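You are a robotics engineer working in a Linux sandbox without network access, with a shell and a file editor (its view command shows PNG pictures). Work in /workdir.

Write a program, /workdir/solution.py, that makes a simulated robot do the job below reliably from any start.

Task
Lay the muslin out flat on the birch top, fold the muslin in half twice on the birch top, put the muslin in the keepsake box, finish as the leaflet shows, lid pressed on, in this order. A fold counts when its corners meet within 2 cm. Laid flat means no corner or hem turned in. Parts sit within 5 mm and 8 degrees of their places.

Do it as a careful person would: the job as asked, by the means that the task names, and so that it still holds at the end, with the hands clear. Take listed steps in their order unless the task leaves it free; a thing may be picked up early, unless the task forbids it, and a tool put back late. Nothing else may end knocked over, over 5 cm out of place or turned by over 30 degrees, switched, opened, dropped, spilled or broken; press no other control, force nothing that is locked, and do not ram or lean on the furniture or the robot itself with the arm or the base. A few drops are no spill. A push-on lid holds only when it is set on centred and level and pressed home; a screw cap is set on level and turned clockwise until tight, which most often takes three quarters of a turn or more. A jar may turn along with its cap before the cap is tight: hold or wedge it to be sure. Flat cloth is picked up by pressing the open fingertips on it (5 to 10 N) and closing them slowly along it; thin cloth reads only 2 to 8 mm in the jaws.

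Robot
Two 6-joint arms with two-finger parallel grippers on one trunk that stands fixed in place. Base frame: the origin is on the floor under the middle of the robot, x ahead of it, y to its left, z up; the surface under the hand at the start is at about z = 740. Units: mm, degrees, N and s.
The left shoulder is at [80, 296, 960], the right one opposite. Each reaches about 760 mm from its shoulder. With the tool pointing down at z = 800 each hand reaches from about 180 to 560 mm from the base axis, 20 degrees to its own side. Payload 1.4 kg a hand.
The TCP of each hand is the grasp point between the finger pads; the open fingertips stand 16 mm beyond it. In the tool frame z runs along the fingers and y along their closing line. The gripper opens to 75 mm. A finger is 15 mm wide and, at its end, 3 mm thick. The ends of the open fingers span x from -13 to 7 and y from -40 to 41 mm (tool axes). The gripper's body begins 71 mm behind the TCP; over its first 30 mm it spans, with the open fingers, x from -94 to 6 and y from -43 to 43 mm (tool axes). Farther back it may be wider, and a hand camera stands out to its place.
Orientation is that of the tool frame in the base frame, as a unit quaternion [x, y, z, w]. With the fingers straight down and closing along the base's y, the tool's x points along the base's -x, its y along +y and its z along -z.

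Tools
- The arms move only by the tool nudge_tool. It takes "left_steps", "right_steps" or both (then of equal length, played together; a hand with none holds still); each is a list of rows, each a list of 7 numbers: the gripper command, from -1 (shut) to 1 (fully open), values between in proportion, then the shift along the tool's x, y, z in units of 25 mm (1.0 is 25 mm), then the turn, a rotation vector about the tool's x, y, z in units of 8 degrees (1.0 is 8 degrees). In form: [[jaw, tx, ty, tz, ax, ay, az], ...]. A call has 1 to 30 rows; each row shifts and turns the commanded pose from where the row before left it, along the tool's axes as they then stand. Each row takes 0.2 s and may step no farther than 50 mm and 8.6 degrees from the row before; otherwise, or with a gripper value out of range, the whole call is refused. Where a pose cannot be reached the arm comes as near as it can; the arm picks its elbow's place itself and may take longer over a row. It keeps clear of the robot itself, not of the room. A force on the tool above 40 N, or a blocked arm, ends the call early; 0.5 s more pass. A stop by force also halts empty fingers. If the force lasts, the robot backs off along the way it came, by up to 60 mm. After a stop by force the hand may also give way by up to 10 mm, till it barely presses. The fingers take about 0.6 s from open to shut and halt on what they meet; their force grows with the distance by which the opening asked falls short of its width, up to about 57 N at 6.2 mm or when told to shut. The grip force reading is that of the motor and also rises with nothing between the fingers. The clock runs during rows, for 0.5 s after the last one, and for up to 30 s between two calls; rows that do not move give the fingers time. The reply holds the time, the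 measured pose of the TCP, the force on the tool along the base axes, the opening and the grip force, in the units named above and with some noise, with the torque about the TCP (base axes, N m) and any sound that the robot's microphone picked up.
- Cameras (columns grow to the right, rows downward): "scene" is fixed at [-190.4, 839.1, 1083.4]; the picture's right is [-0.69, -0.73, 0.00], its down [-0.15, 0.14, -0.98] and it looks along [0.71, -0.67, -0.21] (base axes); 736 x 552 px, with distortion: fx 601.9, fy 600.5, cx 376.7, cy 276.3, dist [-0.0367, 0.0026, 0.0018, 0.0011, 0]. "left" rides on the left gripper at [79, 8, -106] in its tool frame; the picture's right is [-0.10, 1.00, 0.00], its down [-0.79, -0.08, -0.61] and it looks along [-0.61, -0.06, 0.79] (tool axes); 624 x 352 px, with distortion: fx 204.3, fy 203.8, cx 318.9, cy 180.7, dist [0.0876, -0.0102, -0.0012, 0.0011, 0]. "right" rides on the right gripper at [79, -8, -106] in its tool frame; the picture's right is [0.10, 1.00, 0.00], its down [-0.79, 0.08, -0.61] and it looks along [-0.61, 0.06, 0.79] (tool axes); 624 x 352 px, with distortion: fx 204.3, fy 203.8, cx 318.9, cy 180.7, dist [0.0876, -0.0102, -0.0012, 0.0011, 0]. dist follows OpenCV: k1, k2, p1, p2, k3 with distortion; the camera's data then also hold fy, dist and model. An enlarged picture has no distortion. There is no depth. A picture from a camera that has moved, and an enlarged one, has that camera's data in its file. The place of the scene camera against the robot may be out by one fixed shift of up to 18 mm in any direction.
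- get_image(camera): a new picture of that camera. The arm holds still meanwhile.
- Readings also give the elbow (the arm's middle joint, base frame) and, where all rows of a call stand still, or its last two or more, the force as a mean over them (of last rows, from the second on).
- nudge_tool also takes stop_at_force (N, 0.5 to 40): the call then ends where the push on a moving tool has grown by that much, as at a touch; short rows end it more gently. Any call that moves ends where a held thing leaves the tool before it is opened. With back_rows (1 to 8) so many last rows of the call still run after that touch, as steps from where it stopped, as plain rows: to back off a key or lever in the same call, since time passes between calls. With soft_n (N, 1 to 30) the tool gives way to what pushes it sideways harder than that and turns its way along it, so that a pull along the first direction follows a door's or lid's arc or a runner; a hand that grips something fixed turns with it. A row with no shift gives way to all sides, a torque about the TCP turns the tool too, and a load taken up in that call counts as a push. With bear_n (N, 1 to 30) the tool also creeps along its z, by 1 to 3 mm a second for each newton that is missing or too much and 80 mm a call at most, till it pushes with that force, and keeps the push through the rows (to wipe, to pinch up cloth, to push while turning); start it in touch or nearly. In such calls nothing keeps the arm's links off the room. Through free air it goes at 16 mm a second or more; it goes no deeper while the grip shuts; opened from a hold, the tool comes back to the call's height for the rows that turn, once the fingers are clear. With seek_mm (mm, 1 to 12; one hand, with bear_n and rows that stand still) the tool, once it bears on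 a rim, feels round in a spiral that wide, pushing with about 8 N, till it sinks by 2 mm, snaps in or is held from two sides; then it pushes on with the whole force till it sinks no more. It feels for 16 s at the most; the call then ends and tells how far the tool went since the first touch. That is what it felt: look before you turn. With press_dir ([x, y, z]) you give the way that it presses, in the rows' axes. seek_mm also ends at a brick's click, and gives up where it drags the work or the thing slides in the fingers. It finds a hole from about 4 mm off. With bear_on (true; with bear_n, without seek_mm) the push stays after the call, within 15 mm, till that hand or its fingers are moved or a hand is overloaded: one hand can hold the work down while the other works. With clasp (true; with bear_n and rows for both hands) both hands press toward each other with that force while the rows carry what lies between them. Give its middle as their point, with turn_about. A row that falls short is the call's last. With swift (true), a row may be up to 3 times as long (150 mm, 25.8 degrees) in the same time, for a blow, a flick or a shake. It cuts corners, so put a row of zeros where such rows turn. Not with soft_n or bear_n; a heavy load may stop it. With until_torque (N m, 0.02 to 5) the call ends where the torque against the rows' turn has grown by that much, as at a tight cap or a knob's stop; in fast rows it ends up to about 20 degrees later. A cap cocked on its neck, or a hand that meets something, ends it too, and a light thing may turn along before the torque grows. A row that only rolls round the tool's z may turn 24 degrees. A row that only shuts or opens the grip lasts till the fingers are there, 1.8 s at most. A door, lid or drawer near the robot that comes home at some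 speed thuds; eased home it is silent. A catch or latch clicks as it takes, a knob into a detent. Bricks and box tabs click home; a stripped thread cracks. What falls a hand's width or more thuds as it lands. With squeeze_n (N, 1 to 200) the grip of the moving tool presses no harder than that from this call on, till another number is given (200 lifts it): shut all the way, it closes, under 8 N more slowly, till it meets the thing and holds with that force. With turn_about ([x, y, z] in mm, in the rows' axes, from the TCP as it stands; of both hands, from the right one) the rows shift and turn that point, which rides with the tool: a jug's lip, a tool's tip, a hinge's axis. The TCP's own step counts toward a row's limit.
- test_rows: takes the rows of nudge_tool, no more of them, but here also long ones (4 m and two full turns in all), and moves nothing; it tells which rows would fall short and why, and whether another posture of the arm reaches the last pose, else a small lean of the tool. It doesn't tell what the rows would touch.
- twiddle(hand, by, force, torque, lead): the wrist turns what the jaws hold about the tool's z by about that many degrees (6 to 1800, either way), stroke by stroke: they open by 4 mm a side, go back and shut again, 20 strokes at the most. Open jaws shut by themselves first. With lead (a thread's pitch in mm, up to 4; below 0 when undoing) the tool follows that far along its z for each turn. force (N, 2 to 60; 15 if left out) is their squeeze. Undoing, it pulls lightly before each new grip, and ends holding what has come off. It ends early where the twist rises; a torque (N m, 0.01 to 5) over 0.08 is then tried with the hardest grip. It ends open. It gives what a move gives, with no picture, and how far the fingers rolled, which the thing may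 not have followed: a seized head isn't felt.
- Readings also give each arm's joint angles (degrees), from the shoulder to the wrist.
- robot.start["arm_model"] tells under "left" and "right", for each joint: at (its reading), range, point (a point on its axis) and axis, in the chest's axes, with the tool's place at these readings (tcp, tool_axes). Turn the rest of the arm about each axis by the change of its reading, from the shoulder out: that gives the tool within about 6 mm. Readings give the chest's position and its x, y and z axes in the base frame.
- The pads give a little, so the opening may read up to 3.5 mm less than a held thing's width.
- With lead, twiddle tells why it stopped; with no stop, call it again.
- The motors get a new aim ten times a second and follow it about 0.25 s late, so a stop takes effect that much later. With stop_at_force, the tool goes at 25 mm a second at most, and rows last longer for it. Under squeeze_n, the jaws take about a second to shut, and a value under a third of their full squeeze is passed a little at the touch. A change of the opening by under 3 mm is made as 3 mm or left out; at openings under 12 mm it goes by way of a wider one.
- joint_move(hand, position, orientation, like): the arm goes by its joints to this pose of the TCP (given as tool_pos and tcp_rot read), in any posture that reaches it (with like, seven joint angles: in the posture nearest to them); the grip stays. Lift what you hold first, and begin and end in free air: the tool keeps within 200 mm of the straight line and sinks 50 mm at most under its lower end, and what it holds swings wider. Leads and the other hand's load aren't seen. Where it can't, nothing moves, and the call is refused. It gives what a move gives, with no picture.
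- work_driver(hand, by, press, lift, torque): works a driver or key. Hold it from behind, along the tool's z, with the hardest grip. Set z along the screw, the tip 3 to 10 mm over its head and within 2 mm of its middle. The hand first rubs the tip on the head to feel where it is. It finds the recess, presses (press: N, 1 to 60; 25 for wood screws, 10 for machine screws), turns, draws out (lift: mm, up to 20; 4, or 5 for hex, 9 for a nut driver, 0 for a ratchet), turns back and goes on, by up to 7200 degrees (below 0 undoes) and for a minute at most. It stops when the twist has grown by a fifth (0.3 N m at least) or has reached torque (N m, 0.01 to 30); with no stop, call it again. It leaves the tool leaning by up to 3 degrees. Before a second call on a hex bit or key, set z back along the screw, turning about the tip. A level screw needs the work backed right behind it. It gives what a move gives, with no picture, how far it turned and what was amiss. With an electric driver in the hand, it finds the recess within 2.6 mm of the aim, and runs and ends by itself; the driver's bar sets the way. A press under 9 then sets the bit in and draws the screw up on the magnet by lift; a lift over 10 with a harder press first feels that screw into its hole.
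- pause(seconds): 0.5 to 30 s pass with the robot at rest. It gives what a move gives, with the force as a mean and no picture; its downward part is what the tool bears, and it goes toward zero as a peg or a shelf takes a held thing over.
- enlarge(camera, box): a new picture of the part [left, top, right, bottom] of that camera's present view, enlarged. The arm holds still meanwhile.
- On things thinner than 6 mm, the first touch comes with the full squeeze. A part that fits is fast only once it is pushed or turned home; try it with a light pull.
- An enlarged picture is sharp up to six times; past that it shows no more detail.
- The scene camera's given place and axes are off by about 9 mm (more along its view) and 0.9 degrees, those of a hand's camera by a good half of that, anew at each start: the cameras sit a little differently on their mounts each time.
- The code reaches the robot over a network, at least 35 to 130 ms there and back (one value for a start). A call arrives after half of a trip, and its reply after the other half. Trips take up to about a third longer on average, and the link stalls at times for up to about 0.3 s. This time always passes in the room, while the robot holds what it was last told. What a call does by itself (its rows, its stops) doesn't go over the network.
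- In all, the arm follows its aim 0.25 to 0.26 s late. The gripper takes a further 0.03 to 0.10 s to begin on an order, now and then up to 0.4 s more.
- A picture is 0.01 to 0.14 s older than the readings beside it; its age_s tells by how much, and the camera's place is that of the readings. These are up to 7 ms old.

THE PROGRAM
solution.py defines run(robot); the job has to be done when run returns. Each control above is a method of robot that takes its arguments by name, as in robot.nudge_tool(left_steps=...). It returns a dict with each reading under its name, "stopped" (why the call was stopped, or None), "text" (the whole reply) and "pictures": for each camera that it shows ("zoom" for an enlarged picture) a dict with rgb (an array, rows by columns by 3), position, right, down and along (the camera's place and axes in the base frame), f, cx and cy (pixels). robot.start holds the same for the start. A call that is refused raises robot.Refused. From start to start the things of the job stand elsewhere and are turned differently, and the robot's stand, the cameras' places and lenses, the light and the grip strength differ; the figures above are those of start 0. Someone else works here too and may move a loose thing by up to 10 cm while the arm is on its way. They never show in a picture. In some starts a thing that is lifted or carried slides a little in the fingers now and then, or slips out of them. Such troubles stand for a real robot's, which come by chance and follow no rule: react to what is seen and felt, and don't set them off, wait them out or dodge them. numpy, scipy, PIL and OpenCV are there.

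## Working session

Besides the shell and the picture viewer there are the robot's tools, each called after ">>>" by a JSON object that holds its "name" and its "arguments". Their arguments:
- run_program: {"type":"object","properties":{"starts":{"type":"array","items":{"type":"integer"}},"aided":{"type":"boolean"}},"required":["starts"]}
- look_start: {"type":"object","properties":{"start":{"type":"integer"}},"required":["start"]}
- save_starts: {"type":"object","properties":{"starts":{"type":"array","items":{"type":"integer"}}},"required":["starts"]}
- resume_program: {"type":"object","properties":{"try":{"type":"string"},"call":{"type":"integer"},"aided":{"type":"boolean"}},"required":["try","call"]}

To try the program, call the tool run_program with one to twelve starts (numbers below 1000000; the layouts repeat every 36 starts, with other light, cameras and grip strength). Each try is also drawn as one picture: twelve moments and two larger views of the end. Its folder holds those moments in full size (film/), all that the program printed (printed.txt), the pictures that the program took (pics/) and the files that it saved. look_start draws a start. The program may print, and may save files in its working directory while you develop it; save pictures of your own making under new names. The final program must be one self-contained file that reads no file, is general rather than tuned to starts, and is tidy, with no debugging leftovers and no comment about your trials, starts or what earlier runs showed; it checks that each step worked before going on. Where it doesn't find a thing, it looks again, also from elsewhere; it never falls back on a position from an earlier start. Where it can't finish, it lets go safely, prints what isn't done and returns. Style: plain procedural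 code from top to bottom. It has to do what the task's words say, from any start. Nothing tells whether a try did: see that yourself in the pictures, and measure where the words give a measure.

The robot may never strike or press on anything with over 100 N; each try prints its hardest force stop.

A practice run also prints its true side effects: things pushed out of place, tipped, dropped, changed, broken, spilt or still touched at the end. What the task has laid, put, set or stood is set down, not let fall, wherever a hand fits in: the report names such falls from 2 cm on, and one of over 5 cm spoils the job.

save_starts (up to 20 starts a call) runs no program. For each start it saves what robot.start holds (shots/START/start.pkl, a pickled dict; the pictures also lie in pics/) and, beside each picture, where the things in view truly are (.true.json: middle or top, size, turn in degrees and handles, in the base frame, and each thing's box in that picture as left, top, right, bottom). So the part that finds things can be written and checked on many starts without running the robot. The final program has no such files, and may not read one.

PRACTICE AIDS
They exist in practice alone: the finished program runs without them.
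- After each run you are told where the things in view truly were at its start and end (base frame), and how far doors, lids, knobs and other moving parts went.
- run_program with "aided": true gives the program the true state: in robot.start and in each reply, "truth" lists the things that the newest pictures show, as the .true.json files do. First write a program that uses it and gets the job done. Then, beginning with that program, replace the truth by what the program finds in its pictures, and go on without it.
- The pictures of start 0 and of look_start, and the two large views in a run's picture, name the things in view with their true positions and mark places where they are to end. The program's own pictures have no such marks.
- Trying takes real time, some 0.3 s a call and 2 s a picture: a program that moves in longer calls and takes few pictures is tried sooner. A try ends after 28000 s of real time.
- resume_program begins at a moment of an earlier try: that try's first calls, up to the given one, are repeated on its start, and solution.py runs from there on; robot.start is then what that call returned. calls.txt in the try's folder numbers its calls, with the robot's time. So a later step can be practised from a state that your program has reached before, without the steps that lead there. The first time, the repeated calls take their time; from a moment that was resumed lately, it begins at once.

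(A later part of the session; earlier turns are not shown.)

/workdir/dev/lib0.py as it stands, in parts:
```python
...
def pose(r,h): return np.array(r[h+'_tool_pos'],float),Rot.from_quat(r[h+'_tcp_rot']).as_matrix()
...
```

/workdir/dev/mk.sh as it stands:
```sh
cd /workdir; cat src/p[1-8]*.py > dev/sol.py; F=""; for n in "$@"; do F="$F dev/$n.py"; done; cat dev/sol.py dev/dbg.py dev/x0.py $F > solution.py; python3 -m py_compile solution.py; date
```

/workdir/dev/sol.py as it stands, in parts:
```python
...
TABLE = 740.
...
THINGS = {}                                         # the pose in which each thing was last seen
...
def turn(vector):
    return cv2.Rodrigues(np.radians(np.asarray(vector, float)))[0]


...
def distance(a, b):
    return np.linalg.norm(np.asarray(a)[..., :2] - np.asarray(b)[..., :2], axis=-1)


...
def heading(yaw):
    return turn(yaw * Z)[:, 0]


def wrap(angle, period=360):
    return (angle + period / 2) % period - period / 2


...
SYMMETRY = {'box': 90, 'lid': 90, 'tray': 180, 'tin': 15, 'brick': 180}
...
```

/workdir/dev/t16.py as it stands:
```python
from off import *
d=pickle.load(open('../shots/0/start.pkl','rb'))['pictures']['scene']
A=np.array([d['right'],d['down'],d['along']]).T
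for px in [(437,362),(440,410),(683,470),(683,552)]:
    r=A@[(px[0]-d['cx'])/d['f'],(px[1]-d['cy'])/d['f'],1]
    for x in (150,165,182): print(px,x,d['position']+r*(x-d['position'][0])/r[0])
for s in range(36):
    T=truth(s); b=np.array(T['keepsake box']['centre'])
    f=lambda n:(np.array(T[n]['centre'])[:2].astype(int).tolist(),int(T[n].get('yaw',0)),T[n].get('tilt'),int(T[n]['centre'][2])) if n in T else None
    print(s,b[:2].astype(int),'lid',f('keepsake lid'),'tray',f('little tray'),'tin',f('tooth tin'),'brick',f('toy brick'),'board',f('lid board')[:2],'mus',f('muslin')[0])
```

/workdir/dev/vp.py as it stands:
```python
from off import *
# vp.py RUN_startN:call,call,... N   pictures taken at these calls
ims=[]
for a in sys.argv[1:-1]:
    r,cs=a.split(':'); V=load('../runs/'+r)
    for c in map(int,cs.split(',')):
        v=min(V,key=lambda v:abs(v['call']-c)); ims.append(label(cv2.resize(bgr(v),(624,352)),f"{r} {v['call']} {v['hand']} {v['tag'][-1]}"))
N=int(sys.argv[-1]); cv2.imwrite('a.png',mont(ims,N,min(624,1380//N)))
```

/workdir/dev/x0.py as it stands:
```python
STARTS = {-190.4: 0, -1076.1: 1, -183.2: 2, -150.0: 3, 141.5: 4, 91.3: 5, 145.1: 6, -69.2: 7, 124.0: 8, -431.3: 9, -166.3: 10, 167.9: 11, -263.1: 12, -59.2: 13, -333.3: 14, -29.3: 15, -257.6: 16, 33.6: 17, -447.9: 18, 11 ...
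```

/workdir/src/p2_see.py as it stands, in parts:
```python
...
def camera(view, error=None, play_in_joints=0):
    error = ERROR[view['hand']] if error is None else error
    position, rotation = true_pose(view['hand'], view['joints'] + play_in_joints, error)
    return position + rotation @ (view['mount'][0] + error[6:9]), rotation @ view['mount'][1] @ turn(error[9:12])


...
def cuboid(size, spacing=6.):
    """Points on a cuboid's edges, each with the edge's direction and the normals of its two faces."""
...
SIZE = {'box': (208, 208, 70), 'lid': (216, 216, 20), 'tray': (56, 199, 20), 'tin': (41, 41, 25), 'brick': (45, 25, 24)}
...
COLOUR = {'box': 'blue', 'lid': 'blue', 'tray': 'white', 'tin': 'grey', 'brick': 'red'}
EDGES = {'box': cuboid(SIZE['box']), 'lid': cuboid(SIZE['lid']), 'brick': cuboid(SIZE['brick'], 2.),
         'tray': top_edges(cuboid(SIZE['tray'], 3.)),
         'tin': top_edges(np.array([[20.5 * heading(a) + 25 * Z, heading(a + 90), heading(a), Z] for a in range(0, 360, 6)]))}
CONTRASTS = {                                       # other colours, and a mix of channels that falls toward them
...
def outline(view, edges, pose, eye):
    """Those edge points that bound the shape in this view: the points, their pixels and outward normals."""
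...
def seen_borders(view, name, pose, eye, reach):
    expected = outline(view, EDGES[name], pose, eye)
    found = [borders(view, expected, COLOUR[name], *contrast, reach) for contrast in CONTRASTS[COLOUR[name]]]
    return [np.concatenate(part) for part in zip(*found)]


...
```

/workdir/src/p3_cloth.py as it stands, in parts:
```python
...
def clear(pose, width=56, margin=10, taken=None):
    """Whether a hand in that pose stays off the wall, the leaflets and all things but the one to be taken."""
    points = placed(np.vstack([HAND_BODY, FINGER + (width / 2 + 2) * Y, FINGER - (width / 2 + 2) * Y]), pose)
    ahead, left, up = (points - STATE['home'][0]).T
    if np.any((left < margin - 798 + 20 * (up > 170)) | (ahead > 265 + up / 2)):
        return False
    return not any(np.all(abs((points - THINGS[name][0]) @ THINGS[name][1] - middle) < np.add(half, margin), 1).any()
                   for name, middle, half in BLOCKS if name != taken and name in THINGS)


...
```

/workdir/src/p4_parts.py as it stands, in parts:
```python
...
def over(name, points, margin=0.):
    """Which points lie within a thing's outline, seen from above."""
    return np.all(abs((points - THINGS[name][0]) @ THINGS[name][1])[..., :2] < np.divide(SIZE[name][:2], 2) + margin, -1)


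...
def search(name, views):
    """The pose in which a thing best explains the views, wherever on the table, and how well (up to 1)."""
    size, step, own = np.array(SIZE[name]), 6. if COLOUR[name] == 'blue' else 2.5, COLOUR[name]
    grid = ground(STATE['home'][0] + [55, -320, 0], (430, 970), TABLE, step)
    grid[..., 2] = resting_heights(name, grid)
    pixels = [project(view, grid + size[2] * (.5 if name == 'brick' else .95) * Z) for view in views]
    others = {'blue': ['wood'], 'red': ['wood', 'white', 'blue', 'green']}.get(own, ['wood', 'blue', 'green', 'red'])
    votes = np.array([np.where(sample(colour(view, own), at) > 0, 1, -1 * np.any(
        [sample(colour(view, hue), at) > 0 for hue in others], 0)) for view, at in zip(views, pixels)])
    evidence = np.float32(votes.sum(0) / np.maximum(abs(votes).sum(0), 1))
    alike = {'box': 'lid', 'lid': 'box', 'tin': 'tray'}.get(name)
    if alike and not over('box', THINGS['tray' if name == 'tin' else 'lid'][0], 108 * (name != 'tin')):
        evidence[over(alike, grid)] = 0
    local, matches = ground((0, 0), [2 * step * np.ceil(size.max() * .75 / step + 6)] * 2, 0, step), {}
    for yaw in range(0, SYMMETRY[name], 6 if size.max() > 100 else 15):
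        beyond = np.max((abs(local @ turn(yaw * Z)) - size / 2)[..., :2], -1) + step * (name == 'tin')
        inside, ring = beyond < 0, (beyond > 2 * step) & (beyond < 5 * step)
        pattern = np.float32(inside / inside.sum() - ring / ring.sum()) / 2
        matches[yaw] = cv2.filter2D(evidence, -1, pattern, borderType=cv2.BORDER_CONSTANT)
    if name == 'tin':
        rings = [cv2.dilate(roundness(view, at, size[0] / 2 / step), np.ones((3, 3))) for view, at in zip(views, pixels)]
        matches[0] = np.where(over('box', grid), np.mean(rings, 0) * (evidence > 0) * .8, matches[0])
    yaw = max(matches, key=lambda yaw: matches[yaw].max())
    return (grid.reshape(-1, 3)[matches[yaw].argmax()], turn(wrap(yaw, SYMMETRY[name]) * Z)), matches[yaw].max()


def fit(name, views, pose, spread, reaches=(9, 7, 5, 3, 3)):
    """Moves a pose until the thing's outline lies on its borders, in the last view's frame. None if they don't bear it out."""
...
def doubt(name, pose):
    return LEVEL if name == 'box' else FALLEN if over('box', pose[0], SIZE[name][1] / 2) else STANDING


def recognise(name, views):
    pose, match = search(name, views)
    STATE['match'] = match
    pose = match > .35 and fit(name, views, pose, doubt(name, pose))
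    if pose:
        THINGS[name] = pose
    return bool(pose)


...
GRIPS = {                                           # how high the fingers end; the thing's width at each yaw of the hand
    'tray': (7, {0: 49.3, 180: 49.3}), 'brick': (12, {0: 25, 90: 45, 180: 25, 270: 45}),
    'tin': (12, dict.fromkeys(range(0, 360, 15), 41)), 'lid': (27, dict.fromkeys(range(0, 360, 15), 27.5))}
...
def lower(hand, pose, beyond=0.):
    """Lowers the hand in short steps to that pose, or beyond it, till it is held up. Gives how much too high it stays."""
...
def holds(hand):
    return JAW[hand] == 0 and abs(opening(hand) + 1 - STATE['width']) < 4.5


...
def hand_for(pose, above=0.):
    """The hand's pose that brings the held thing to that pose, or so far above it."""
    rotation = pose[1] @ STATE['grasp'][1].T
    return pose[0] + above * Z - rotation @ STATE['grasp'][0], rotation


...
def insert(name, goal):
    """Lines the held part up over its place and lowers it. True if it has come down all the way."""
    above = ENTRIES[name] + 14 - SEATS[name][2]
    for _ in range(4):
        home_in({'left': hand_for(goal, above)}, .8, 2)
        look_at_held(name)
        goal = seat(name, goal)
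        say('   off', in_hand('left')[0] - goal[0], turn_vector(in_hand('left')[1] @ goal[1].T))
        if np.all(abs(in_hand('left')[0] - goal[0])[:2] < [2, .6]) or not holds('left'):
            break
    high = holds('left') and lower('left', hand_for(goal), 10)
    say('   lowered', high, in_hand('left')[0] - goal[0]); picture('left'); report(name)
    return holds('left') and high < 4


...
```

View /workdir/dev/a.png

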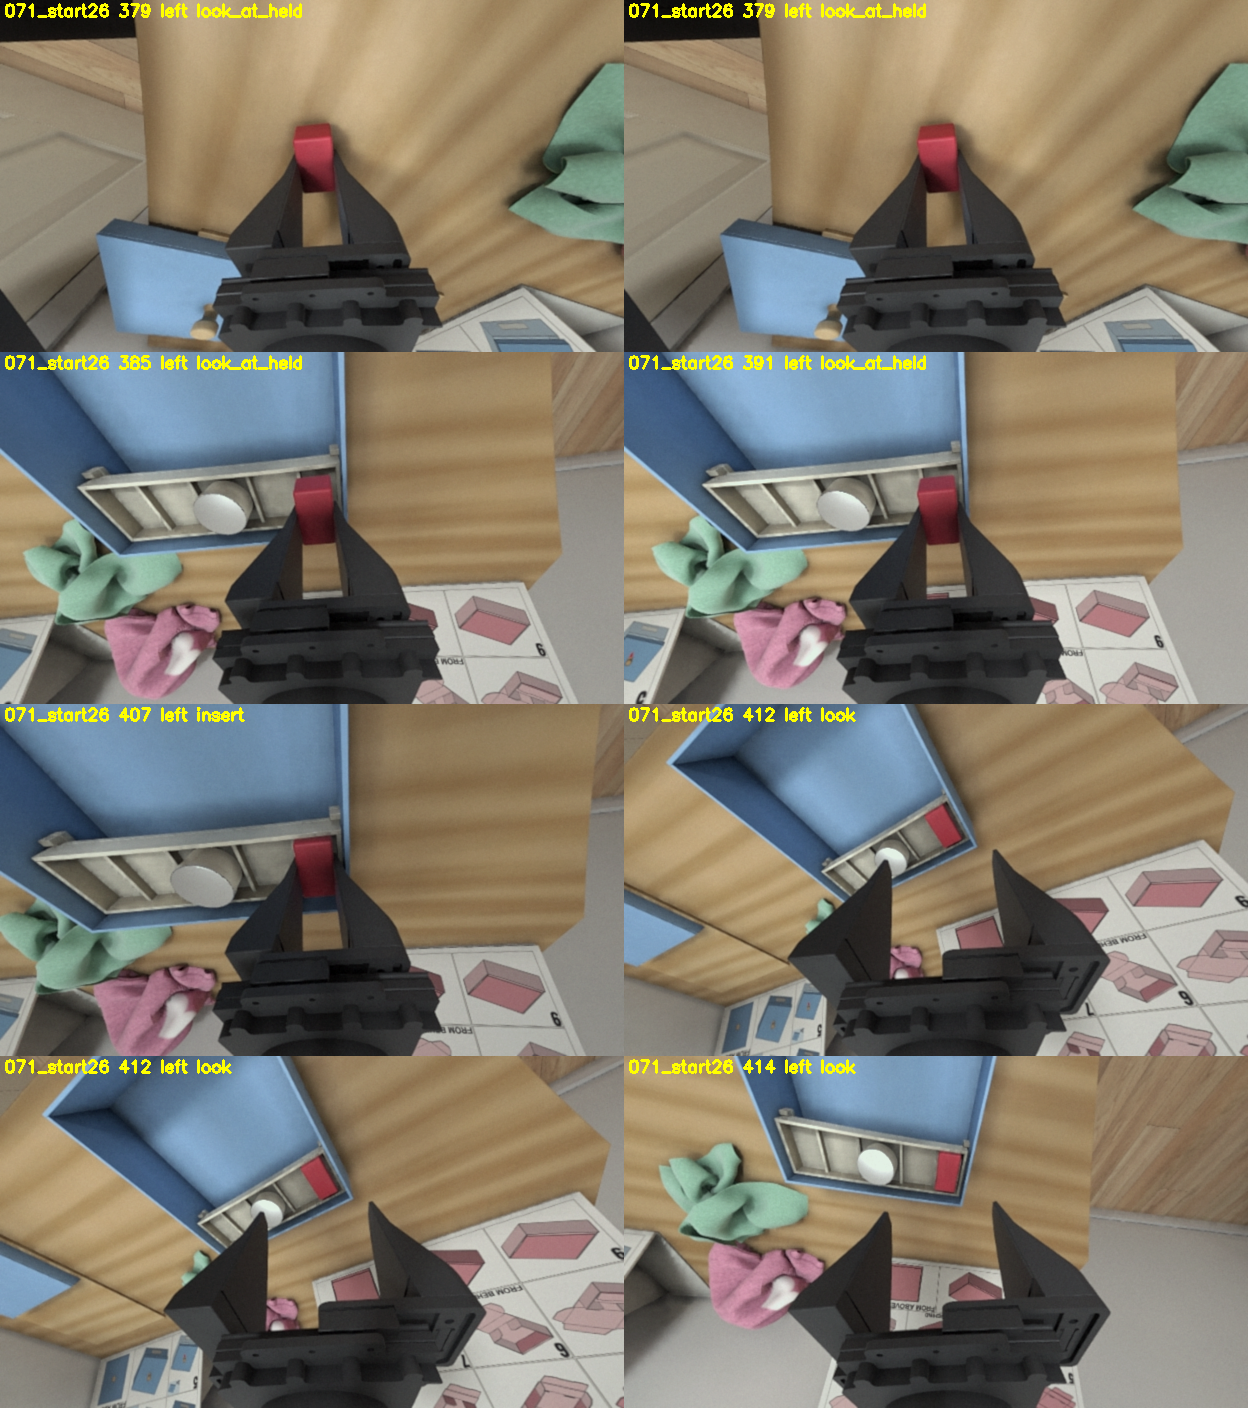

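```bash
cd /workdir/dev && python3 vp.py 071_start34:319,321,344,346 071_start23:338,340 071_start5:320,322 2; python3 t16.py | cut -c1-200 | head -40
```

```text
(437, 362) 150 [150.  440.5 892.4]
(437, 362) 165 [165. 423. 884.]
(437, 362) 182 [182.  403.1 874.5]
(440, 410) 150 [150.  434.7 843.6]
(440, 410) 165 [165.  416.9 833. ]
(440, 410) 182 [182.  396.7 821. ]
(683, 470) 150 [ 150.  -250.9  511.1]
(683, 470) 165 [ 165.  -299.   485.9]
(683, 470) 182 [ 182.  -353.4  457.3]
(683, 552) 150 [ 150.  -305.3  314.4]
(683, 552) 165 [ 165.  -355.7  280.5]
(683, 552) 182 [ 182.  -412.9  242.1]
0 [375 315] lid ([376, -148], -102, 2, 769) tray ([563, -230], -98, 0, 756) tin ([582, -390], 61, 16, 757) brick ([463, -378], -91, 0, 758) board ([434, -245], -98) mus [444, 51]
1 [375 315] lid ([345, -224], -7, 0, 769) tray ([573, -213], -110, 0, 756) tin ([591, -372], -119, 0, 758) brick ([407, -381], 104, 0, 758) board ([435, -260], -91) mus [498, 35]
2 [375 315] lid ([348, -226], 95, 2, 769) tray ([561, -171], -114, 0, 756) tin ([568, -422], 80, 12, 756) brick ([460, -394], -90, 0, 758) board ([440, -275], -90) mus [455, 46]
3 [375 315] lid ([381, -191], -14, 0, 769) tray ([563, -213], -88, 0, 756) tin ([542, -375], -169, 0, 758) brick ([612, -378], 0, 17, 755) board ([438, -248], -88) mus [482, 32]
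4 [375 315] lid ([405, -198], 16, 0, 769) tray ([588, -254], -96, 0, 756) tin ([528, -412], -38, 0, 758) brick ([424, -370], 82, 0, 758) board ([460, -272], -96) mus [514, 34]
5 [375 215] lid ([389, -266], 14, 2, 769) tray ([582, -334], -92, 0, 756) tin ([530, -485], 79, 0, 758) brick ([609, -488], 168, 0, 758) board ([455, -361], -92) mus [499, -53]
6 [375 315] lid ([400, -223], -84, 0, 769) tray ([572, -196], -84, 0, 756) tin ([584, -338], -84, 0, 758) brick ([520, -377], -95, 18, 757) board ([451, -242], -84) mus [468, 30]
7 [375 215] lid ([383, -271], 11, 2, 769) tray ([584, -333], -93, 0, 756) tin ([572, -475], -93, 0, 758) brick ([423, -502], 139, 10, 756) board ([456, -358], -93) mus [476, -52]
8 [375 315] lid ([413, -205], 0, 0, 769) tray ([590, -187], 88, 0, 756) tin ([554, -401], -119, 0, 758) brick ([599, -337], -117, 0, 758) board ([461, -268], -91) mus [442, 42]
9 [375 315] lid ([392, -177], -7, 2, 768) tray ([575, -263], -92, 0, 756) tin ([566, -405], -92, 0, 758) brick ([374, -385], -169, 0, 758) board ([448, -290], -92) mus [491, 53]
10 [375 315] lid ([418, -239], -86, 0, 769) tray ([591, -220], -86, 0, 756) tin ([588, -398], -64, 13, 756) brick ([497, -404], 149, 10, 756) board ([468, -260], -86) mus [463, 54]
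11 [375 315] lid ([392, -250], -90, 0, 769) tray ([566, -243], -90, 0, 756) tin ([609, -409], 171, 13, 757) brick ([493, -388], 83, 0, 758) board ([440, -275], -90) mus [515, 37]
12 [375 315] lid ([403, -177], -72, 0, 769) tray ([580, -253], -91, 0, 756) tin ([574, -395], -91, 0, 758) brick ([472, -402], -91, 0, 758) board ([454, -283], -91) mus [470, 42]
13 [375 315] lid ([415, -204], 13, 0, 769) tray ([591, -236], -92, 0, 756) tin ([558, -413], 14, 12, 756) brick ([388, -386], -66, 0, 758) board ([465, -265], -92) mus [485, 45]
14 [375 315] lid ([403, -262], -82, 0, 769) tray ([569, -147], -75, 0, 756) tin ([608, -354], 148, 0, 758) brick ([514, -395], -2, 0, 758) board ([454, -280], -82) mus [432, 45]
15 [325 315] lid ([344, -251], -87, 0, 769) tray ([532, -231], 86, 0, 756) tin ([491, -408], -28, 19, 758) brick ([400, -401], -76, 0, 758) board ([393, -274], -87) mus [418, 49]
16 [375 315] lid ([357, -167], -3, 2, 768) tray ([570, -246], -92, 0, 756) tin ([539, -412], -157, 0, 758) brick ([356, -399], 177, 0, 758) board ([443, -275], -92) mus [489, 46]
17 [325 315] lid ([311, -178], -174, 2, 769) tray ([510, -227], -88, 0, 756) tin ([531, -374], -132, 0, 758) brick ([408, -381], -88, 0, 758) board ([385, -262], -88) mus [408, 51]
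18 [375 315] lid ([360, -184], 102, 2, 768) tray ([566, -243], -90, 0, 756) tin ([599, -416], -138, 16, 757) brick ([409, -375], -123, 0, 758) board ([440, -275], -90) mus [524, 38]
19 [375 315] lid ([369, -249], 91, 2, 769) tray ([587, -187], -80, 0, 756) tin ([457, -418], -97, 0, 758) brick ([364, -399], 96, 0, 758) board ([448, -290], -93) mus [505, 48]
20 [375 315] lid ([369, -237], 178, 2, 769) tray ([567, -246], -92, 0, 756) tin ([587, -393], 137, 0, 758) brick ([441, -396], -103, 0, 758) board ([440, -274], -92) mus [440, 43]
21 [375 315] lid ([401, -205], -87, 0, 769) tray ([582, -219], -85, 0, 756) tin ([404, -397], -92, 0, 758) brick ([530, -366], 89, 0, 758) board ([459, -261], -85) mus [438, 39]
22 [375 315] lid ([369, -190], -80, 2, 768) tray ([582, -243], -89, 0, 756) tin ([545, -422], -76, 12, 756) brick ([389, -373], -166, 0, 758) board ([456, -277], -89) mus [480, 44]
23 [375 315] lid ([371, -279], -82, 0, 769) tray ([560, -224], -92, 0, 756) tin ([559, -388], -82, 0, 758) brick ([362, -454], 43, 10, 756) board ([422, -297], -82) mus [514, 36]
24 [375 215] lid ([394, -347], -98, 0, 769) tray ([568, -363], -98, 0, 756) tin ([547, -517], -102, 0, 758) brick ([487, -509], 159, 0, 758) board ([438, -378], -98) mus [409, -50]
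25 [375 315] lid ([412, -237], -84, 0, 769) tray ([584, -210], -84, 0, 756) tin ([569, -388], -112, 14, 757) brick ([438, -394], 26, 0, 758) board ([462, -256], -84) mus [497, 37]
26 [375 315] lid ([388, -153], 66, 0, 769) tray ([599, -212], 87, 9, 755) tin ([599, -374], -76, 15, 757) brick ([502, -390], -15, 0, 758) board ([433, -262], -90) mus [486, 31]
27 [375 315] lid ([412, -247], 180, 0, 769) tray ([572, -251], -93, 0, 756) tin ([546, -416], 165, 0, 758) brick ([404, -388], -97, 0, 758) board ([445, -277], -93) mus [401, 58]
```

View /workdir/dev/a.png

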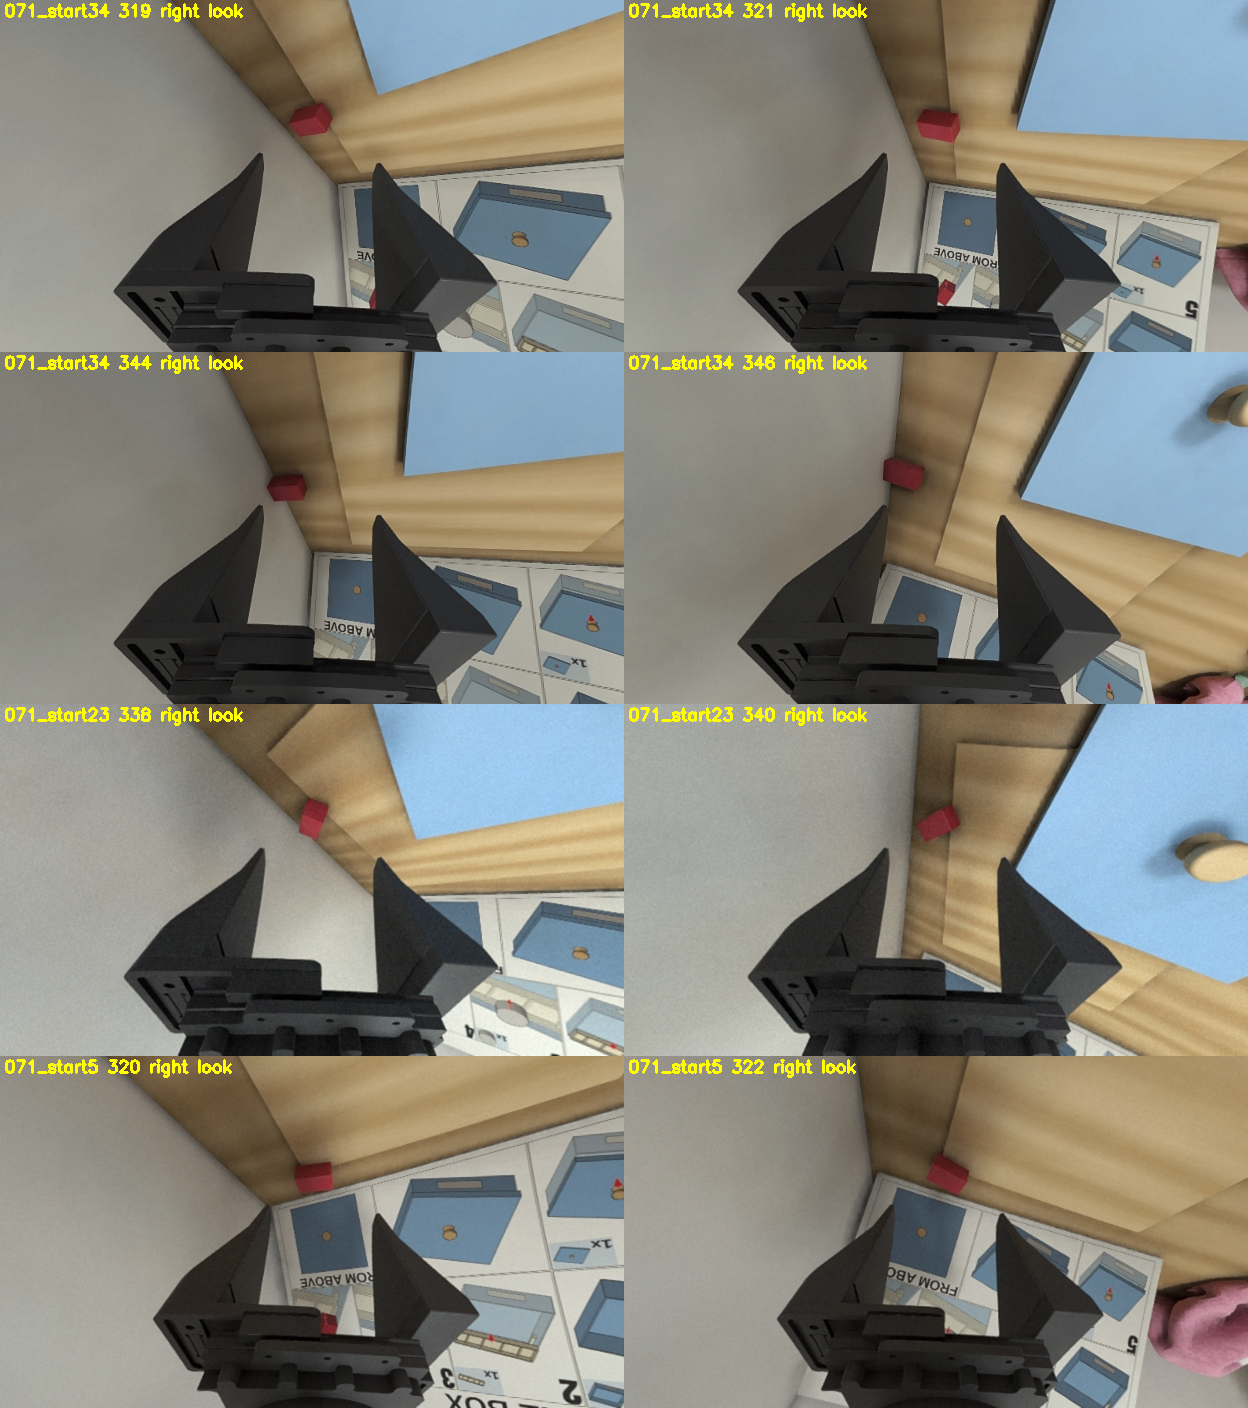

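```bash
cd /workdir && grep -h -A0 'take left\|    held\|lowered\|truth t\|PACKED t' runs/071_start{23,7,5,33,8,35}/out.txt | grep -v brick | awk '/take left tray/{f=1} /take left brick/{f=0} f' | cut -c11-130 | awk '/take left tray/{n=0} {n++; if (n<=8) print}' | head -60
```

```text
   take left tray True 49.9 [-7.8  1.  22.8]
     held True ([144], [146], 0.04) [-6.7  0.2 22.4]

     held True ([119], [125], -0.03) [-6.2  0.2 25.6]

     held True ([118], [120], 0.08) [-6.2  0.2 25.3]

    lowered 6.336996015062937 [-3.3 -1.   6.3]
   take left tray True 50.0 [-7.   1.5 23.5]
     held True ([142], [144], 0.11) [-6.  -0.7 23.1]

     held True ([121], [130], 0.05) [-5.7 -0.5 23.1]

     held True ([127], [135], 0.1) [-5.4 -1.  23. ]

     held True ([126], [134], 0.13) [-5.8 -0.4 23.1]
   take left tray True 50.1 [-9.5 -1.1 22.3]
     held True ([158], [163], 0.05) [-8.1 -1.3 21.5]

     held True ([125], [129], 0.14) [-8.5 -1.3 22. ]

     held True ([126], [130], 0.16) [-8.5 -1.1 21.9]

    lowered -1.8827700777934524 [-0.3  0.1 -1.9]
   take left tray True 49.9 [-9.8 -1.3 23. ]
     held True ([144], [146], 0.15) [-9.6  0.6 22.2]

     held True ([142], [148], 0.13) [-9.3  0.6 22.1]

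     held True ([144], [149], 0.15) [-9.2  0.6 22.1]

     held True ([143], [146], 0.13) [-9.3  0.4 22.3]
   take left tray True 49.8 [-5.8  1.1 24.1]
     held True ([144], [146], 0.01) [-4.9  0.4 24.1]

     held True ([129], [138], 0.01) [-5.1  0.  24. ]

     held True ([131], [138], 0.02) [-5.3  0.5 24.3]

     held True ([129], [141], 0.06) [-5.4  0.4 24.3]
   take left tray False 74.8 [-6.2 -0.2 22.9]

   take left tray True 49.9 [-7.7 -0.  23.7]
     held True ([145], [147], 0.01) [-7.  -0.4 27.8]

   take left tray True 49.7 [-7.4  1.1 23.3]
     held True ([143], [146], 0.09) [-6.4 -1.3 22.9]

     held True ([132], [138], 0.05) [-6.2 -1.3 23.1]

    lowered -2.1841605760869243 [ 3.4  0.2 -2.1]
     truth tray [73.  0. 11.] -90.0 0 [776.0, 796.0] box [379.0, 318.0, 775.0] -90.0
```

```bash
cd /workdir && python3 - <<'E'
import re
p='src/p2_see.py'; s=open(p).read()
s=s.replace("""'brick': cuboid(SIZE['brick'], 2.),""","""'brick': cuboid((44, 24, 23.5), 2.),""")
s=s.replace("""[[20.5 * heading(a) + 25 * Z, heading""","""[[20.1 * heading(a) + 25 * Z, heading""")
s=s.replace("""    expected = outline(view, EDGES[name], pose, eye)
""","""    sunk = name == 'brick' and over('box', pose[0]) and 25 < pose[0][2] - TABLE < 50
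    expected = outline(view, EDGES[name][EDGES[name][:, 0, 2] >= 18 * sunk], pose, eye)
""")
open(p,'w').write(s)
p='src/p3_cloth.py'; s=open(p).read()
s=s.replace("left < margin - 798 + 20 * (up > 170)","left < margin - 812 + 34 * (up > 170)")
open(p,'w').write(s)
p='src/p4_parts.py'; s=open(p).read()
s=s.replace("""    pose = match > .35 and fit(name, views, pose, doubt(name, pose))
    if pose:
        THINGS[name] = pose
    return bool(pose)
""","""    guesses = [(pose[0], turn(yaw * Z) @ pose[1]) for yaw in range(0, 180, 45 if name == 'brick' else 180) if match > .35]
    fits = list(filter(None, (fit(name, views, guess, doubt(name, guess)) for guess in guesses)))
    if fits:
        THINGS[name] = max(fits, key=lambda pose: sum(len(seen_borders(view, name, pose, camera(view), 2)[0]) for view in views))
    return bool(fits)
""")
s=s.replace("""'brick': (12, {0: 25,""","""'brick': (13, {0: 25,""")
s=s.replace("""    high = holds('left') and lower('left', hand_for(goal), 10)
""","""    high = holds('left') and lower('left', hand_for(goal), -4 if name == 'brick' else 10)
""")
s=s.replace("""    return holds('left') and high < 4
""","""    return holds('left') and high < (7 if name == 'brick' else 4)
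""")
open(p,'w').write(s)
E
cat dev/t47.py; cd dev; python3 t47.py 071 brick 2>&1 | tail -50 | cut -c1-170
```

```text
from off import *
exec(open('c5.py').read().split('def logged')[0]); DBG={}
for r in runs(int(sys.argv[1])):
    V=load(r); STATE.update(pickle.load(open(r+'/log.pkl','rb'))['state']); L=[i for i,v in enumerate(V) if v['tag'][-1]=='look' and 'locate' in v['tag']]
    for i in L[::2]:
        THINGS.clear(); THINGS.update(V[i]['things']); DBG['truth']=V[i+1]['truth']; c=V[i+1]['call']
        n=[l.split('recognise ')[1].split()[0] for l in open(r+'/out.txt') if l.startswith(f'[{c} ') and 'recognise ' in l]
        if n and n[0] in sys.argv[2]: n=n[0]; ok=recognise(n,V[i:i+2]); print(sno(r),c,n,ok,round(float(STATE['match']),2),STATE['fit'],off_truth(n))
    for v in V:
        if v['tag'][-1]=='look' and 'locate' not in v['tag'] and 'tin' in sys.argv[2]:
            THINGS.clear(); THINGS.update(v['things']); DBG['truth']=v['truth']
            if v['truth']['tooth tin']['centre'][1]>200:
                for n in ('tin','tray'): ok=recognise(n,[v]); print('   in box',v['call'],n,ok,round(float(STATE['match']),2),STATE['fit'],off_truth(n))
                break
5 322 brick True 0.76 ([37, 37], [39, 37], -0.12) err [11.7  2.8 -2.4] yaw 88.4 tilt 3/0
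5 341 brick True 0.77 ([34, 27], [35, 30], 0.05) err [-8.3  5.7 -3. ] yaw -83.4 tilt 2/0
5 360 brick True 0.78 ([26, 36], [27, 36], 0.01) err [11.5  0.9 -2.9] yaw 89.3 tilt 1/0
5 380 brick True 0.78 ([90, 90], [90, 90], -0.37) err [ 0.1 -4.5 -2.8] yaw -1.1 tilt 3/0
5 419 brick True 1.0 ([90, 90], [90, 90], -0.6) err [ 0.  -0.   1.9] yaw 0.9 tilt 1/0
5 444 brick True 0.99 ([88, 90], [88, 90], -0.6) err [ 0.4 -0.1  1.1] yaw 0.1 tilt 2/0
5 530 brick False 0.44 ([4, 33], [13, 34], -0.29) err [  27.7  -13.5 -120.8] yaw -16.9 tilt 0/18
5 534 brick True 0.44 ([16, 33], [34, 33], -0.1) err [ 163.2  -20.1 -142.1] yaw -0.6 tilt 2/7
5 544 brick False 0.21 ([16, 33], [34, 33], -0.1) err [ 69.2 -47.1 -94.1] yaw -4.6 tilt 2/14
5 548 brick False 0.42 ([23, 8], [38, 20], -0.32) err [ 162.2  -21.1 -140.1] yaw -0.6 tilt 2/9
5 552 brick True 0.41 ([12, 31], [26, 44], -0.01) err [ 116.8    2.3 -160. ] yaw 3.7 tilt 1/21
5 562 brick False 0.43 ([9, 17], [18, 36], -0.06) err [  33.8  -27.7 -112. ] yaw -1.3 tilt 1/30
5 566 brick True 0.97 ([85, 53], [89, 53], -0.17) err [ 3.2 -2.3 -6.4] yaw 2.4 tilt 15/159
7 52 brick False 0.9 ([90, 12], [90, 12], -0.42) 
7 56 brick True 0.8 ([79, 90], [79, 90], -0.24) err [-2.2 -3.7 -1.2] yaw -3.8 tilt 3/10
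7 406 brick True 0.9 ([90, 90], [90, 90], -0.23) err [-1.5 -3.6 -1.4] yaw -2.8 tilt 5/10
7 449 brick True 1.0 ([90, 90], [90, 90], -0.58) err [ 0.1 -0.8  1.8] yaw -0.9 tilt 1/0
7 504 brick True 0.96 ([88, 88], [88, 88], -0.42) err [ 3.4  2.3 -5.1] yaw 0.4 tilt 12/0
8 52 brick True 0.92 ([90, 90], [90, 90], -0.41) err [-0.2 -3.8 -4.1] yaw -0.4 tilt 1/0
8 363 brick True 0.91 ([90, 90], [90, 90], -0.44) err [-0.6 -3.7 -3.7] yaw 0.4 tilt 1/0
8 409 brick True 1.0 ([90, 90], [90, 90], -0.55) err [-0.6  1.   2. ] yaw -0.6 tilt 3/0
8 512 brick True 1.0 ([90, 89], [90, 90], -0.35) err [-0.2  1.6  1.7] yaw -0.3 tilt 1/0
8 599 brick True 1.0 ([90, 90], [90, 90], -0.37) err [-0.4  2.   1.7] yaw 0.1 tilt 0/0
8 693 brick True 1.0 ([90, 90], [90, 90], -0.33) err [-1.2  1.   1.7] yaw -0.8 tilt 1/0
8 796 brick True 1.0 ([90, 90], [90, 90], -0.33) err [-0.4  1.5  1.7] yaw -0.5 tilt 1/0
23 52 brick False 0.21 ([88, 89], [88, 90], -0.2) 
23 56 brick True 0.94 ([90, 85], [90, 85], -0.56) err [-0.6 -2.6 -2. ] yaw 1.5 tilt 7/10
23 340 brick True 0.87 ([88, 89], [88, 90], -0.2) err [-2.2 -3.7 -0.9] yaw 0.2 tilt 9/10
26 52 brick True 0.96 ([90, 88], [90, 88], -0.28) err [-0.4 -5.  -3.4] yaw -0.1 tilt 0/0
26 323 brick True 0.85 ([88, 89], [88, 89], -0.28) err [-1.1 -3.5 -2.6] yaw -0.3 tilt 2/0
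26 362 brick True 0.99 ([90, 89], [90, 89], -0.59) err [0.2 0.7 1.6] yaw -0.3 tilt 2/0
26 422 brick True 0.95 ([88, 88], [88, 88], -0.4) err [ 1.9  3.4 -4.5] yaw -0.4 tilt 13/0
33 52 brick False 0.82 ([72, 0], [72, 0], -0.26) 
33 56 brick True 0.96 ([71, 90], [86, 90], -0.44) err [-4.  -1.9 -1.6] yaw -0.1 tilt 11/13
33 332 brick True 0.96 ([90, 89], [90, 89], -0.19) err [-3.9 -3.4 -2.1] yaw -0.6 tilt 7/13
33 372 brick True 0.99 ([88, 90], [89, 90], -0.59) err [-2.1  1.   2.1] yaw -0.8 tilt 0/0
33 457 brick False 0.39 ([39, 2], [41, 5], -0.24) err [  31.6  -10.1 -117.4] yaw -28.5 tilt 0/16
33 461 brick True 0.46 ([11, 33], [22, 33], -0.1) err [ 138.9    7.5 -160.9] yaw -2.7 tilt 1/18
33 471 brick False 0.92 ([84, 0], [86, 0], -0.6) err [129.9  51.5  -2.9] yaw 46.3 tilt 1/90
33 475 brick True 0.99 ([85, 79], [86, 87], -0.39) err [ 0.7 -1.  -3.1] yaw 58.3 tilt 4/90
33 498 brick True 1.0 ([84, 80], [87, 87], -0.42) err [ 1.9  0.6 -3.2] yaw 11.6 tilt 3/91
33 522 brick True 1.0 ([84, 79], [87, 86], -0.47) err [ 1.1  1.2 -3.3] yaw 11.6 tilt 3/91
34 52 brick True 0.99 ([89, 57], [89, 57], -0.69) err [ 1.1 -2.6 -2.5] yaw 0.1 tilt 5/10
34 321 brick True 0.75 ([18, 38], [46, 41], -0.46) err [-5.1  4.7 -2.6] yaw 83.4 tilt 7/10
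34 346 brick True 0.72 ([90, 90], [90, 90], -0.84) err [-2.3 -2.2  1.1] yaw 1.9 tilt 3/0
35 52 brick False 0.21 ([88, 88], [88, 88], -0.45) 
35 56 brick True 1.0 ([90, 90], [90, 90], -0.48) err [-0.7 -4.3 -2.2] yaw 0.1 tilt 9/11
35 370 brick True 0.93 ([90, 90], [90, 90], -0.47) err [-1.  -5.1 -1.6] yaw -0.3 tilt 9/11
35 407 brick True 1.0 ([90, 90], [90, 90], -0.6) err [-0.4  0.7  1.5] yaw -0.0 tilt 1/0
35 460 brick True 0.88 ([88, 88], [88, 88], -0.45) err [ 0.4  4.4 -3.5] yaw -0.0 tilt 12/0
```

```bash
cd /workdir && sed -i 's/if match > .35\]/if match > .5]/' src/p4_parts.py && bash dev/mk.sh x1 c5 e40 && cd dev && python3 t47.py 071 brick,tin,tray,box,lid 2>&1 | cut -c1-150 | awk '{k=$3; if ($4=="False" || $1=="in" || k=="brick" || $5<0.65) print}' | head -90
```

```text
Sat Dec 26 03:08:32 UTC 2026
5 52 brick True 0.79 ([84, 84], [85, 86], -0.23) err [ 1.5 -6.4 -4. ] yaw -11.2 tilt 6/0
5 322 brick True 0.76 ([18, 40], [61, 63], -0.34) err [-0.4 -3.8 -2.3] yaw 0.4 tilt 1/0
5 341 brick True 0.77 ([19, 34], [52, 56], -0.23) err [-0.1 -4.6 -2.3] yaw 1.5 tilt 2/0
5 360 brick True 0.78 ([22, 32], [64, 67], -0.23) err [-0.4 -6.5 -2.7] yaw 0.3 tilt 1/0
5 380 brick True 0.78 ([39, 27], [71, 61], -0.21) err [ 0.  -4.4 -2.4] yaw -0.9 tilt 2/0
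5 419 brick True 1.0 ([22, 35], [44, 59], -0.28) err [-0.2 -0.   2.6] yaw 0.7 tilt 1/0
5 444 brick True 0.99 ([20, 28], [46, 52], -0.08) err [ 0.2 -0.1  1.9] yaw 0.1 tilt 3/0
5 530 brick False 0.44 ([98, 104], [98, 104], -0.02) err [  27.7  -13.5 -120.8] yaw -16.9 tilt 0/18
5 534 brick False 0.44 ([98, 104], [98, 104], -0.02) err [ -31.3  286.5 -106.8] yaw -0.9 tilt 0/7
5 544 brick False 0.21 ([85, 94], [85, 94], -0.01) err [ 69.2 -47.1 -94.1] yaw -4.6 tilt 2/14
5 548 brick False 0.42 ([85, 94], [85, 94], -0.01) err [ 162.2  -21.1 -140.1] yaw -0.6 tilt 2/9
5 552 brick False 0.41 ([85, 94], [85, 94], -0.01) err [ 285.2   12.9 -160.1] yaw 3.4 tilt 2/21
5 562 brick False 0.43 ([86, 111], [87, 112], -0.05) err [  33.8  -27.7 -112. ] yaw -1.3 tilt 1/30
5 566 brick True 0.97 ([26, 10], [49, 34], -0.21) err [ 3.2 -2.1 -5.6] yaw 2.1 tilt 14/159
   in box 315 tin True 0.61 ([26], [35], 0.1) err [ -51.5 -432.5  -36.2] yaw -3.0 tilt 1/0
   in box 315 tray True 0.76 ([161], [209], 0.46) err [-5.8  4.3  8.7] yaw -0.1 tilt 3/0
7 52 brick False 0.9 ([33, 5], [54, 5], 0.43) 
7 56 brick True 0.8 ([74, 77], [75, 86], -0.11) err [-2.2 -3.6 -0.8] yaw -3.8 tilt 2/10
7 406 brick True 0.9 ([42, 30], [68, 58], -0.25) err [-1.6 -3.6 -0.9] yaw -3.0 tilt 4/10
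7 449 brick True 1.0 ([28, 16], [47, 31], -0.19) err [-0.1 -0.8  2.6] yaw -1.0 tilt 1/0
7 504 brick True 0.96 ([8, 9], [16, 18], 0.0) err [-0.2  1.7 -0.1] yaw 0.1 tilt 1/0
   in box 399 tin True 0.66 ([24], [37], 0.11) err [ -55.3 -433.6  -36.3] yaw 4.0 tilt 0/0
   in box 399 tray True 0.8 ([159], [247], 0.41) err [-3.9 -0.9  1.8] yaw 0.9 tilt 5/0
8 52 brick True 0.92 ([27, 36], [61, 63], -0.12) err [-0.4 -3.8 -3.5] yaw -0.4 tilt 1/0
8 363 brick True 0.91 ([21, 34], [39, 56], 0.07) err [-1.  -3.8 -3. ] yaw 0.1 tilt 1/0
8 409 brick True 1.0 ([31, 26], [54, 46], -0.41) err [-0.8  1.   2.9] yaw -0.5 tilt 2/0
8 512 brick True 1.0 ([28, 17], [48, 33], -0.09) err [-0.5  1.6  2.6] yaw -0.3 tilt 1/0
8 599 brick True 1.0 ([28, 17], [51, 37], -0.08) err [-0.6  2.   2.5] yaw 0.1 tilt 0/0
8 693 brick True 1.0 ([29, 16], [51, 38], -0.14) err [-1.4  1.1  2.5] yaw -0.8 tilt 1/0
8 796 brick True 1.0 ([29, 16], [49, 36], -0.15) err [-0.7  1.5  2.5] yaw -0.5 tilt 1/0
   in box 356 tin True 0.69 ([56], [60], -0.05) err [-2.3  1.8  1.2] yaw -2.0 tilt 2/0
   in box 356 tray True 0.74 ([136], [202], 0.16) err [-4.8  9.3  4.6] yaw -0.5 tilt 7/0
23 52 brick False 0.21 ([57, 60], [58, 60], 0.17) 
23 56 brick True 0.94 ([18, 12], [38, 26], -0.07) err [-0.8 -2.5 -1.2] yaw 1.8 tilt 8/10
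23 340 brick True 0.87 ([27, 25], [72, 63], -0.34) err [-2.3 -3.5 -0.5] yaw 0.1 tilt 9/10
   in box 333 tin True 0.66 ([33], [52], 0.08) err [ -54.8 -434.2  -36.5] yaw 7.0 tilt 3/0
   in box 333 tray True 0.84 ([127], [222], 0.02) err [-5.5 -1.   3.4] yaw 2.0 tilt 4/0
26 52 brick True 0.96 ([42, 33], [64, 54], -0.06) err [-0.7 -5.  -2.7] yaw -0.1 tilt 0/0
26 323 brick True 0.85 ([44, 32], [73, 59], -0.47) err [-1.2 -3.5 -2.2] yaw -0.3 tilt 2/0
26 362 brick True 0.99 ([17, 28], [43, 52], -0.13) err [0.  0.8 2.5] yaw -0.2 tilt 2/0
26 422 brick True 0.95 ([10, 8], [17, 20], 0.0) err [-1.4  2.4  0.3] yaw -0.5 tilt 2/0
   in box 316 tin True 0.71 ([57], [60], -0.0) err [-2.6  2.   4.5] yaw 1.0 tilt 1/0
   in box 316 tray True 0.83 ([137], [236], 0.22) err [-5.5 -0.8  4.2] yaw 0.5 tilt 5/0
33 52 brick False 0.82 ([24, 0], [40, 0], -0.17) 
33 56 brick True 0.96 ([41, 31], [76, 66], -0.17) err [-4.2 -2.1 -1.2] yaw -0.0 tilt 10/13
33 115 box True 0.63 ([127, 127], [154, 132], -0.18) err [-1.9  2.7  0.1] yaw -0.5 tilt 0/0
33 120 box True 0.63 ([129, 132], [154, 137], -0.2) err [-1.7  2.7  0. ] yaw -0.4 tilt 0/0
33 332 brick True 0.96 ([24, 28], [56, 62], -0.05) err [-4.1 -3.4 -1.5] yaw -0.5 tilt 7/13
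33 372 brick True 0.99 ([34, 28], [59, 50], -0.38) err [-2.3  1.1  2.8] yaw -0.8 tilt 1/0
33 453 box True 0.56 ([69, 65], [103, 83], -0.03) err [5.9 0.9 0.1] yaw -1.9 tilt 0/0
33 457 brick False 0.39 ([69, 65], [103, 83], -0.03) err [  31.6  -10.1 -117.4] yaw -28.5 tilt 0/16
33 461 brick False 0.46 ([69, 65], [103, 83], -0.03) err [ -57.4  325.9 -125.4] yaw -5.5 tilt 0/18
33 471 brick False 0.92 ([27, 0], [41, 0], -0.13) err [129.9  51.5  -2.9] yaw 46.3 tilt 1/90
33 475 brick True 0.99 ([35, 18], [58, 39], -0.29) err [ 0.8 -1.1 -2.7] yaw 58.5 tilt 4/90
33 498 brick True 1.0 ([29, 15], [45, 31], -0.19) err [ 1.8  0.5 -2.5] yaw 11.7 tilt 2/91
33 522 brick True 1.0 ([29, 15], [47, 32], -0.21) err [ 1.   1.2 -2.7] yaw 11.7 tilt 2/91
   in box 325 tin True 0.6 ([55], [60], -0.01) err [-4.4  2.7  4. ] yaw 2.0 tilt 3/0
   in box 325 tray True 0.86 ([122], [240], 0.26) err [-5.7 -0.7  3. ] yaw -0.1 tilt 5/0
34 52 brick True 0.99 ([20, 6], [42, 20], -0.01) err [ 1.1 -2.5 -1.6] yaw 0.1 tilt 5/10
34 111 box True 0.64 ([129, 123], [153, 125], -0.02) err [-4.9  0.7  0.2] yaw 0.1 tilt 0/0
34 116 box True 0.64 ([129, 130], [154, 132], -0.0) err [-4.1  1.   0.2] yaw 0.1 tilt 0/0
34 321 brick True 0.75 ([25, 18], [44, 58], -0.33) err [ 0.1 -5.1 -1.2] yaw -0.8 tilt 8/10
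34 346 brick True 0.72 ([39, 25], [64, 51], 0.02) err [-2.4 -2.1  1.8] yaw 1.6 tilt 3/0
   in box 314 tin True 0.74 ([33], [51], 0.33) err [   2.8 -431.   -36.2] yaw -2.0 tilt 2/0
   in box 314 tray True 0.8 ([139], [218], 0.02) err [-7.3 -2.   5.7] yaw 2.8 tilt 6/0
35 52 brick False 0.21 ([51, 60], [52, 60], -0.09) 
35 56 brick True 1.0 ([26, 27], [75, 60], 0.03) err [-0.9 -4.3 -1.4] yaw -0.2 tilt 8/11
35 370 brick True 0.93 ([33, 42], [77, 74], -0.13) err [-1.2 -5.2 -1. ] yaw -1.1 tilt 7/11
35 407 brick True 1.0 ([18, 29], [45, 55], -0.08) err [-0.7  0.7  2.3] yaw -0.0 tilt 1/0
35 460 brick True 0.88 ([9, 8], [17, 21], 0.0) err [-2.1  3.6 -0.2] yaw 0.2 tilt 2/0
   in box 363 tin True 0.74 ([24], [36], 0.11) err [ -56.3 -428.9  -36.3] yaw -1.0 tilt 1/0
   in box 363 tray True 0.8 ([117], [208], 0.15) err [-6.1  9.3  4.7] yaw -1.2 tilt 4/0
```

```bash
cd /workdir && python3 - <<'E'
p='src/p4_parts.py'; s=open(p).read()
s=s.replace("""    yaw = max(matches, key=lambda yaw: matches[yaw].max())
    return (grid.reshape(-1, 3)[matches[yaw].argmax()], turn(wrap(yaw, SYMMETRY[name]) * Z)), matches[yaw].max()
""","""    unlikely = np.clip(distance(grid, THINGS[name][0]) - 100, 0, 200) / 1000 if name in THINGS else 0
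    yaw = max(matches, key=lambda yaw: np.max(matches[yaw] - unlikely))
    best = np.argmax(matches[yaw] - unlikely)
    return (grid.reshape(-1, 3)[best], turn(wrap(yaw, SYMMETRY[name]) * Z)), matches[yaw].flat[best]
""")
open(p,'w').write(s)
E
bash dev/mk.sh x1 c5 e40
```

```text
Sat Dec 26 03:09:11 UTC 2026
```

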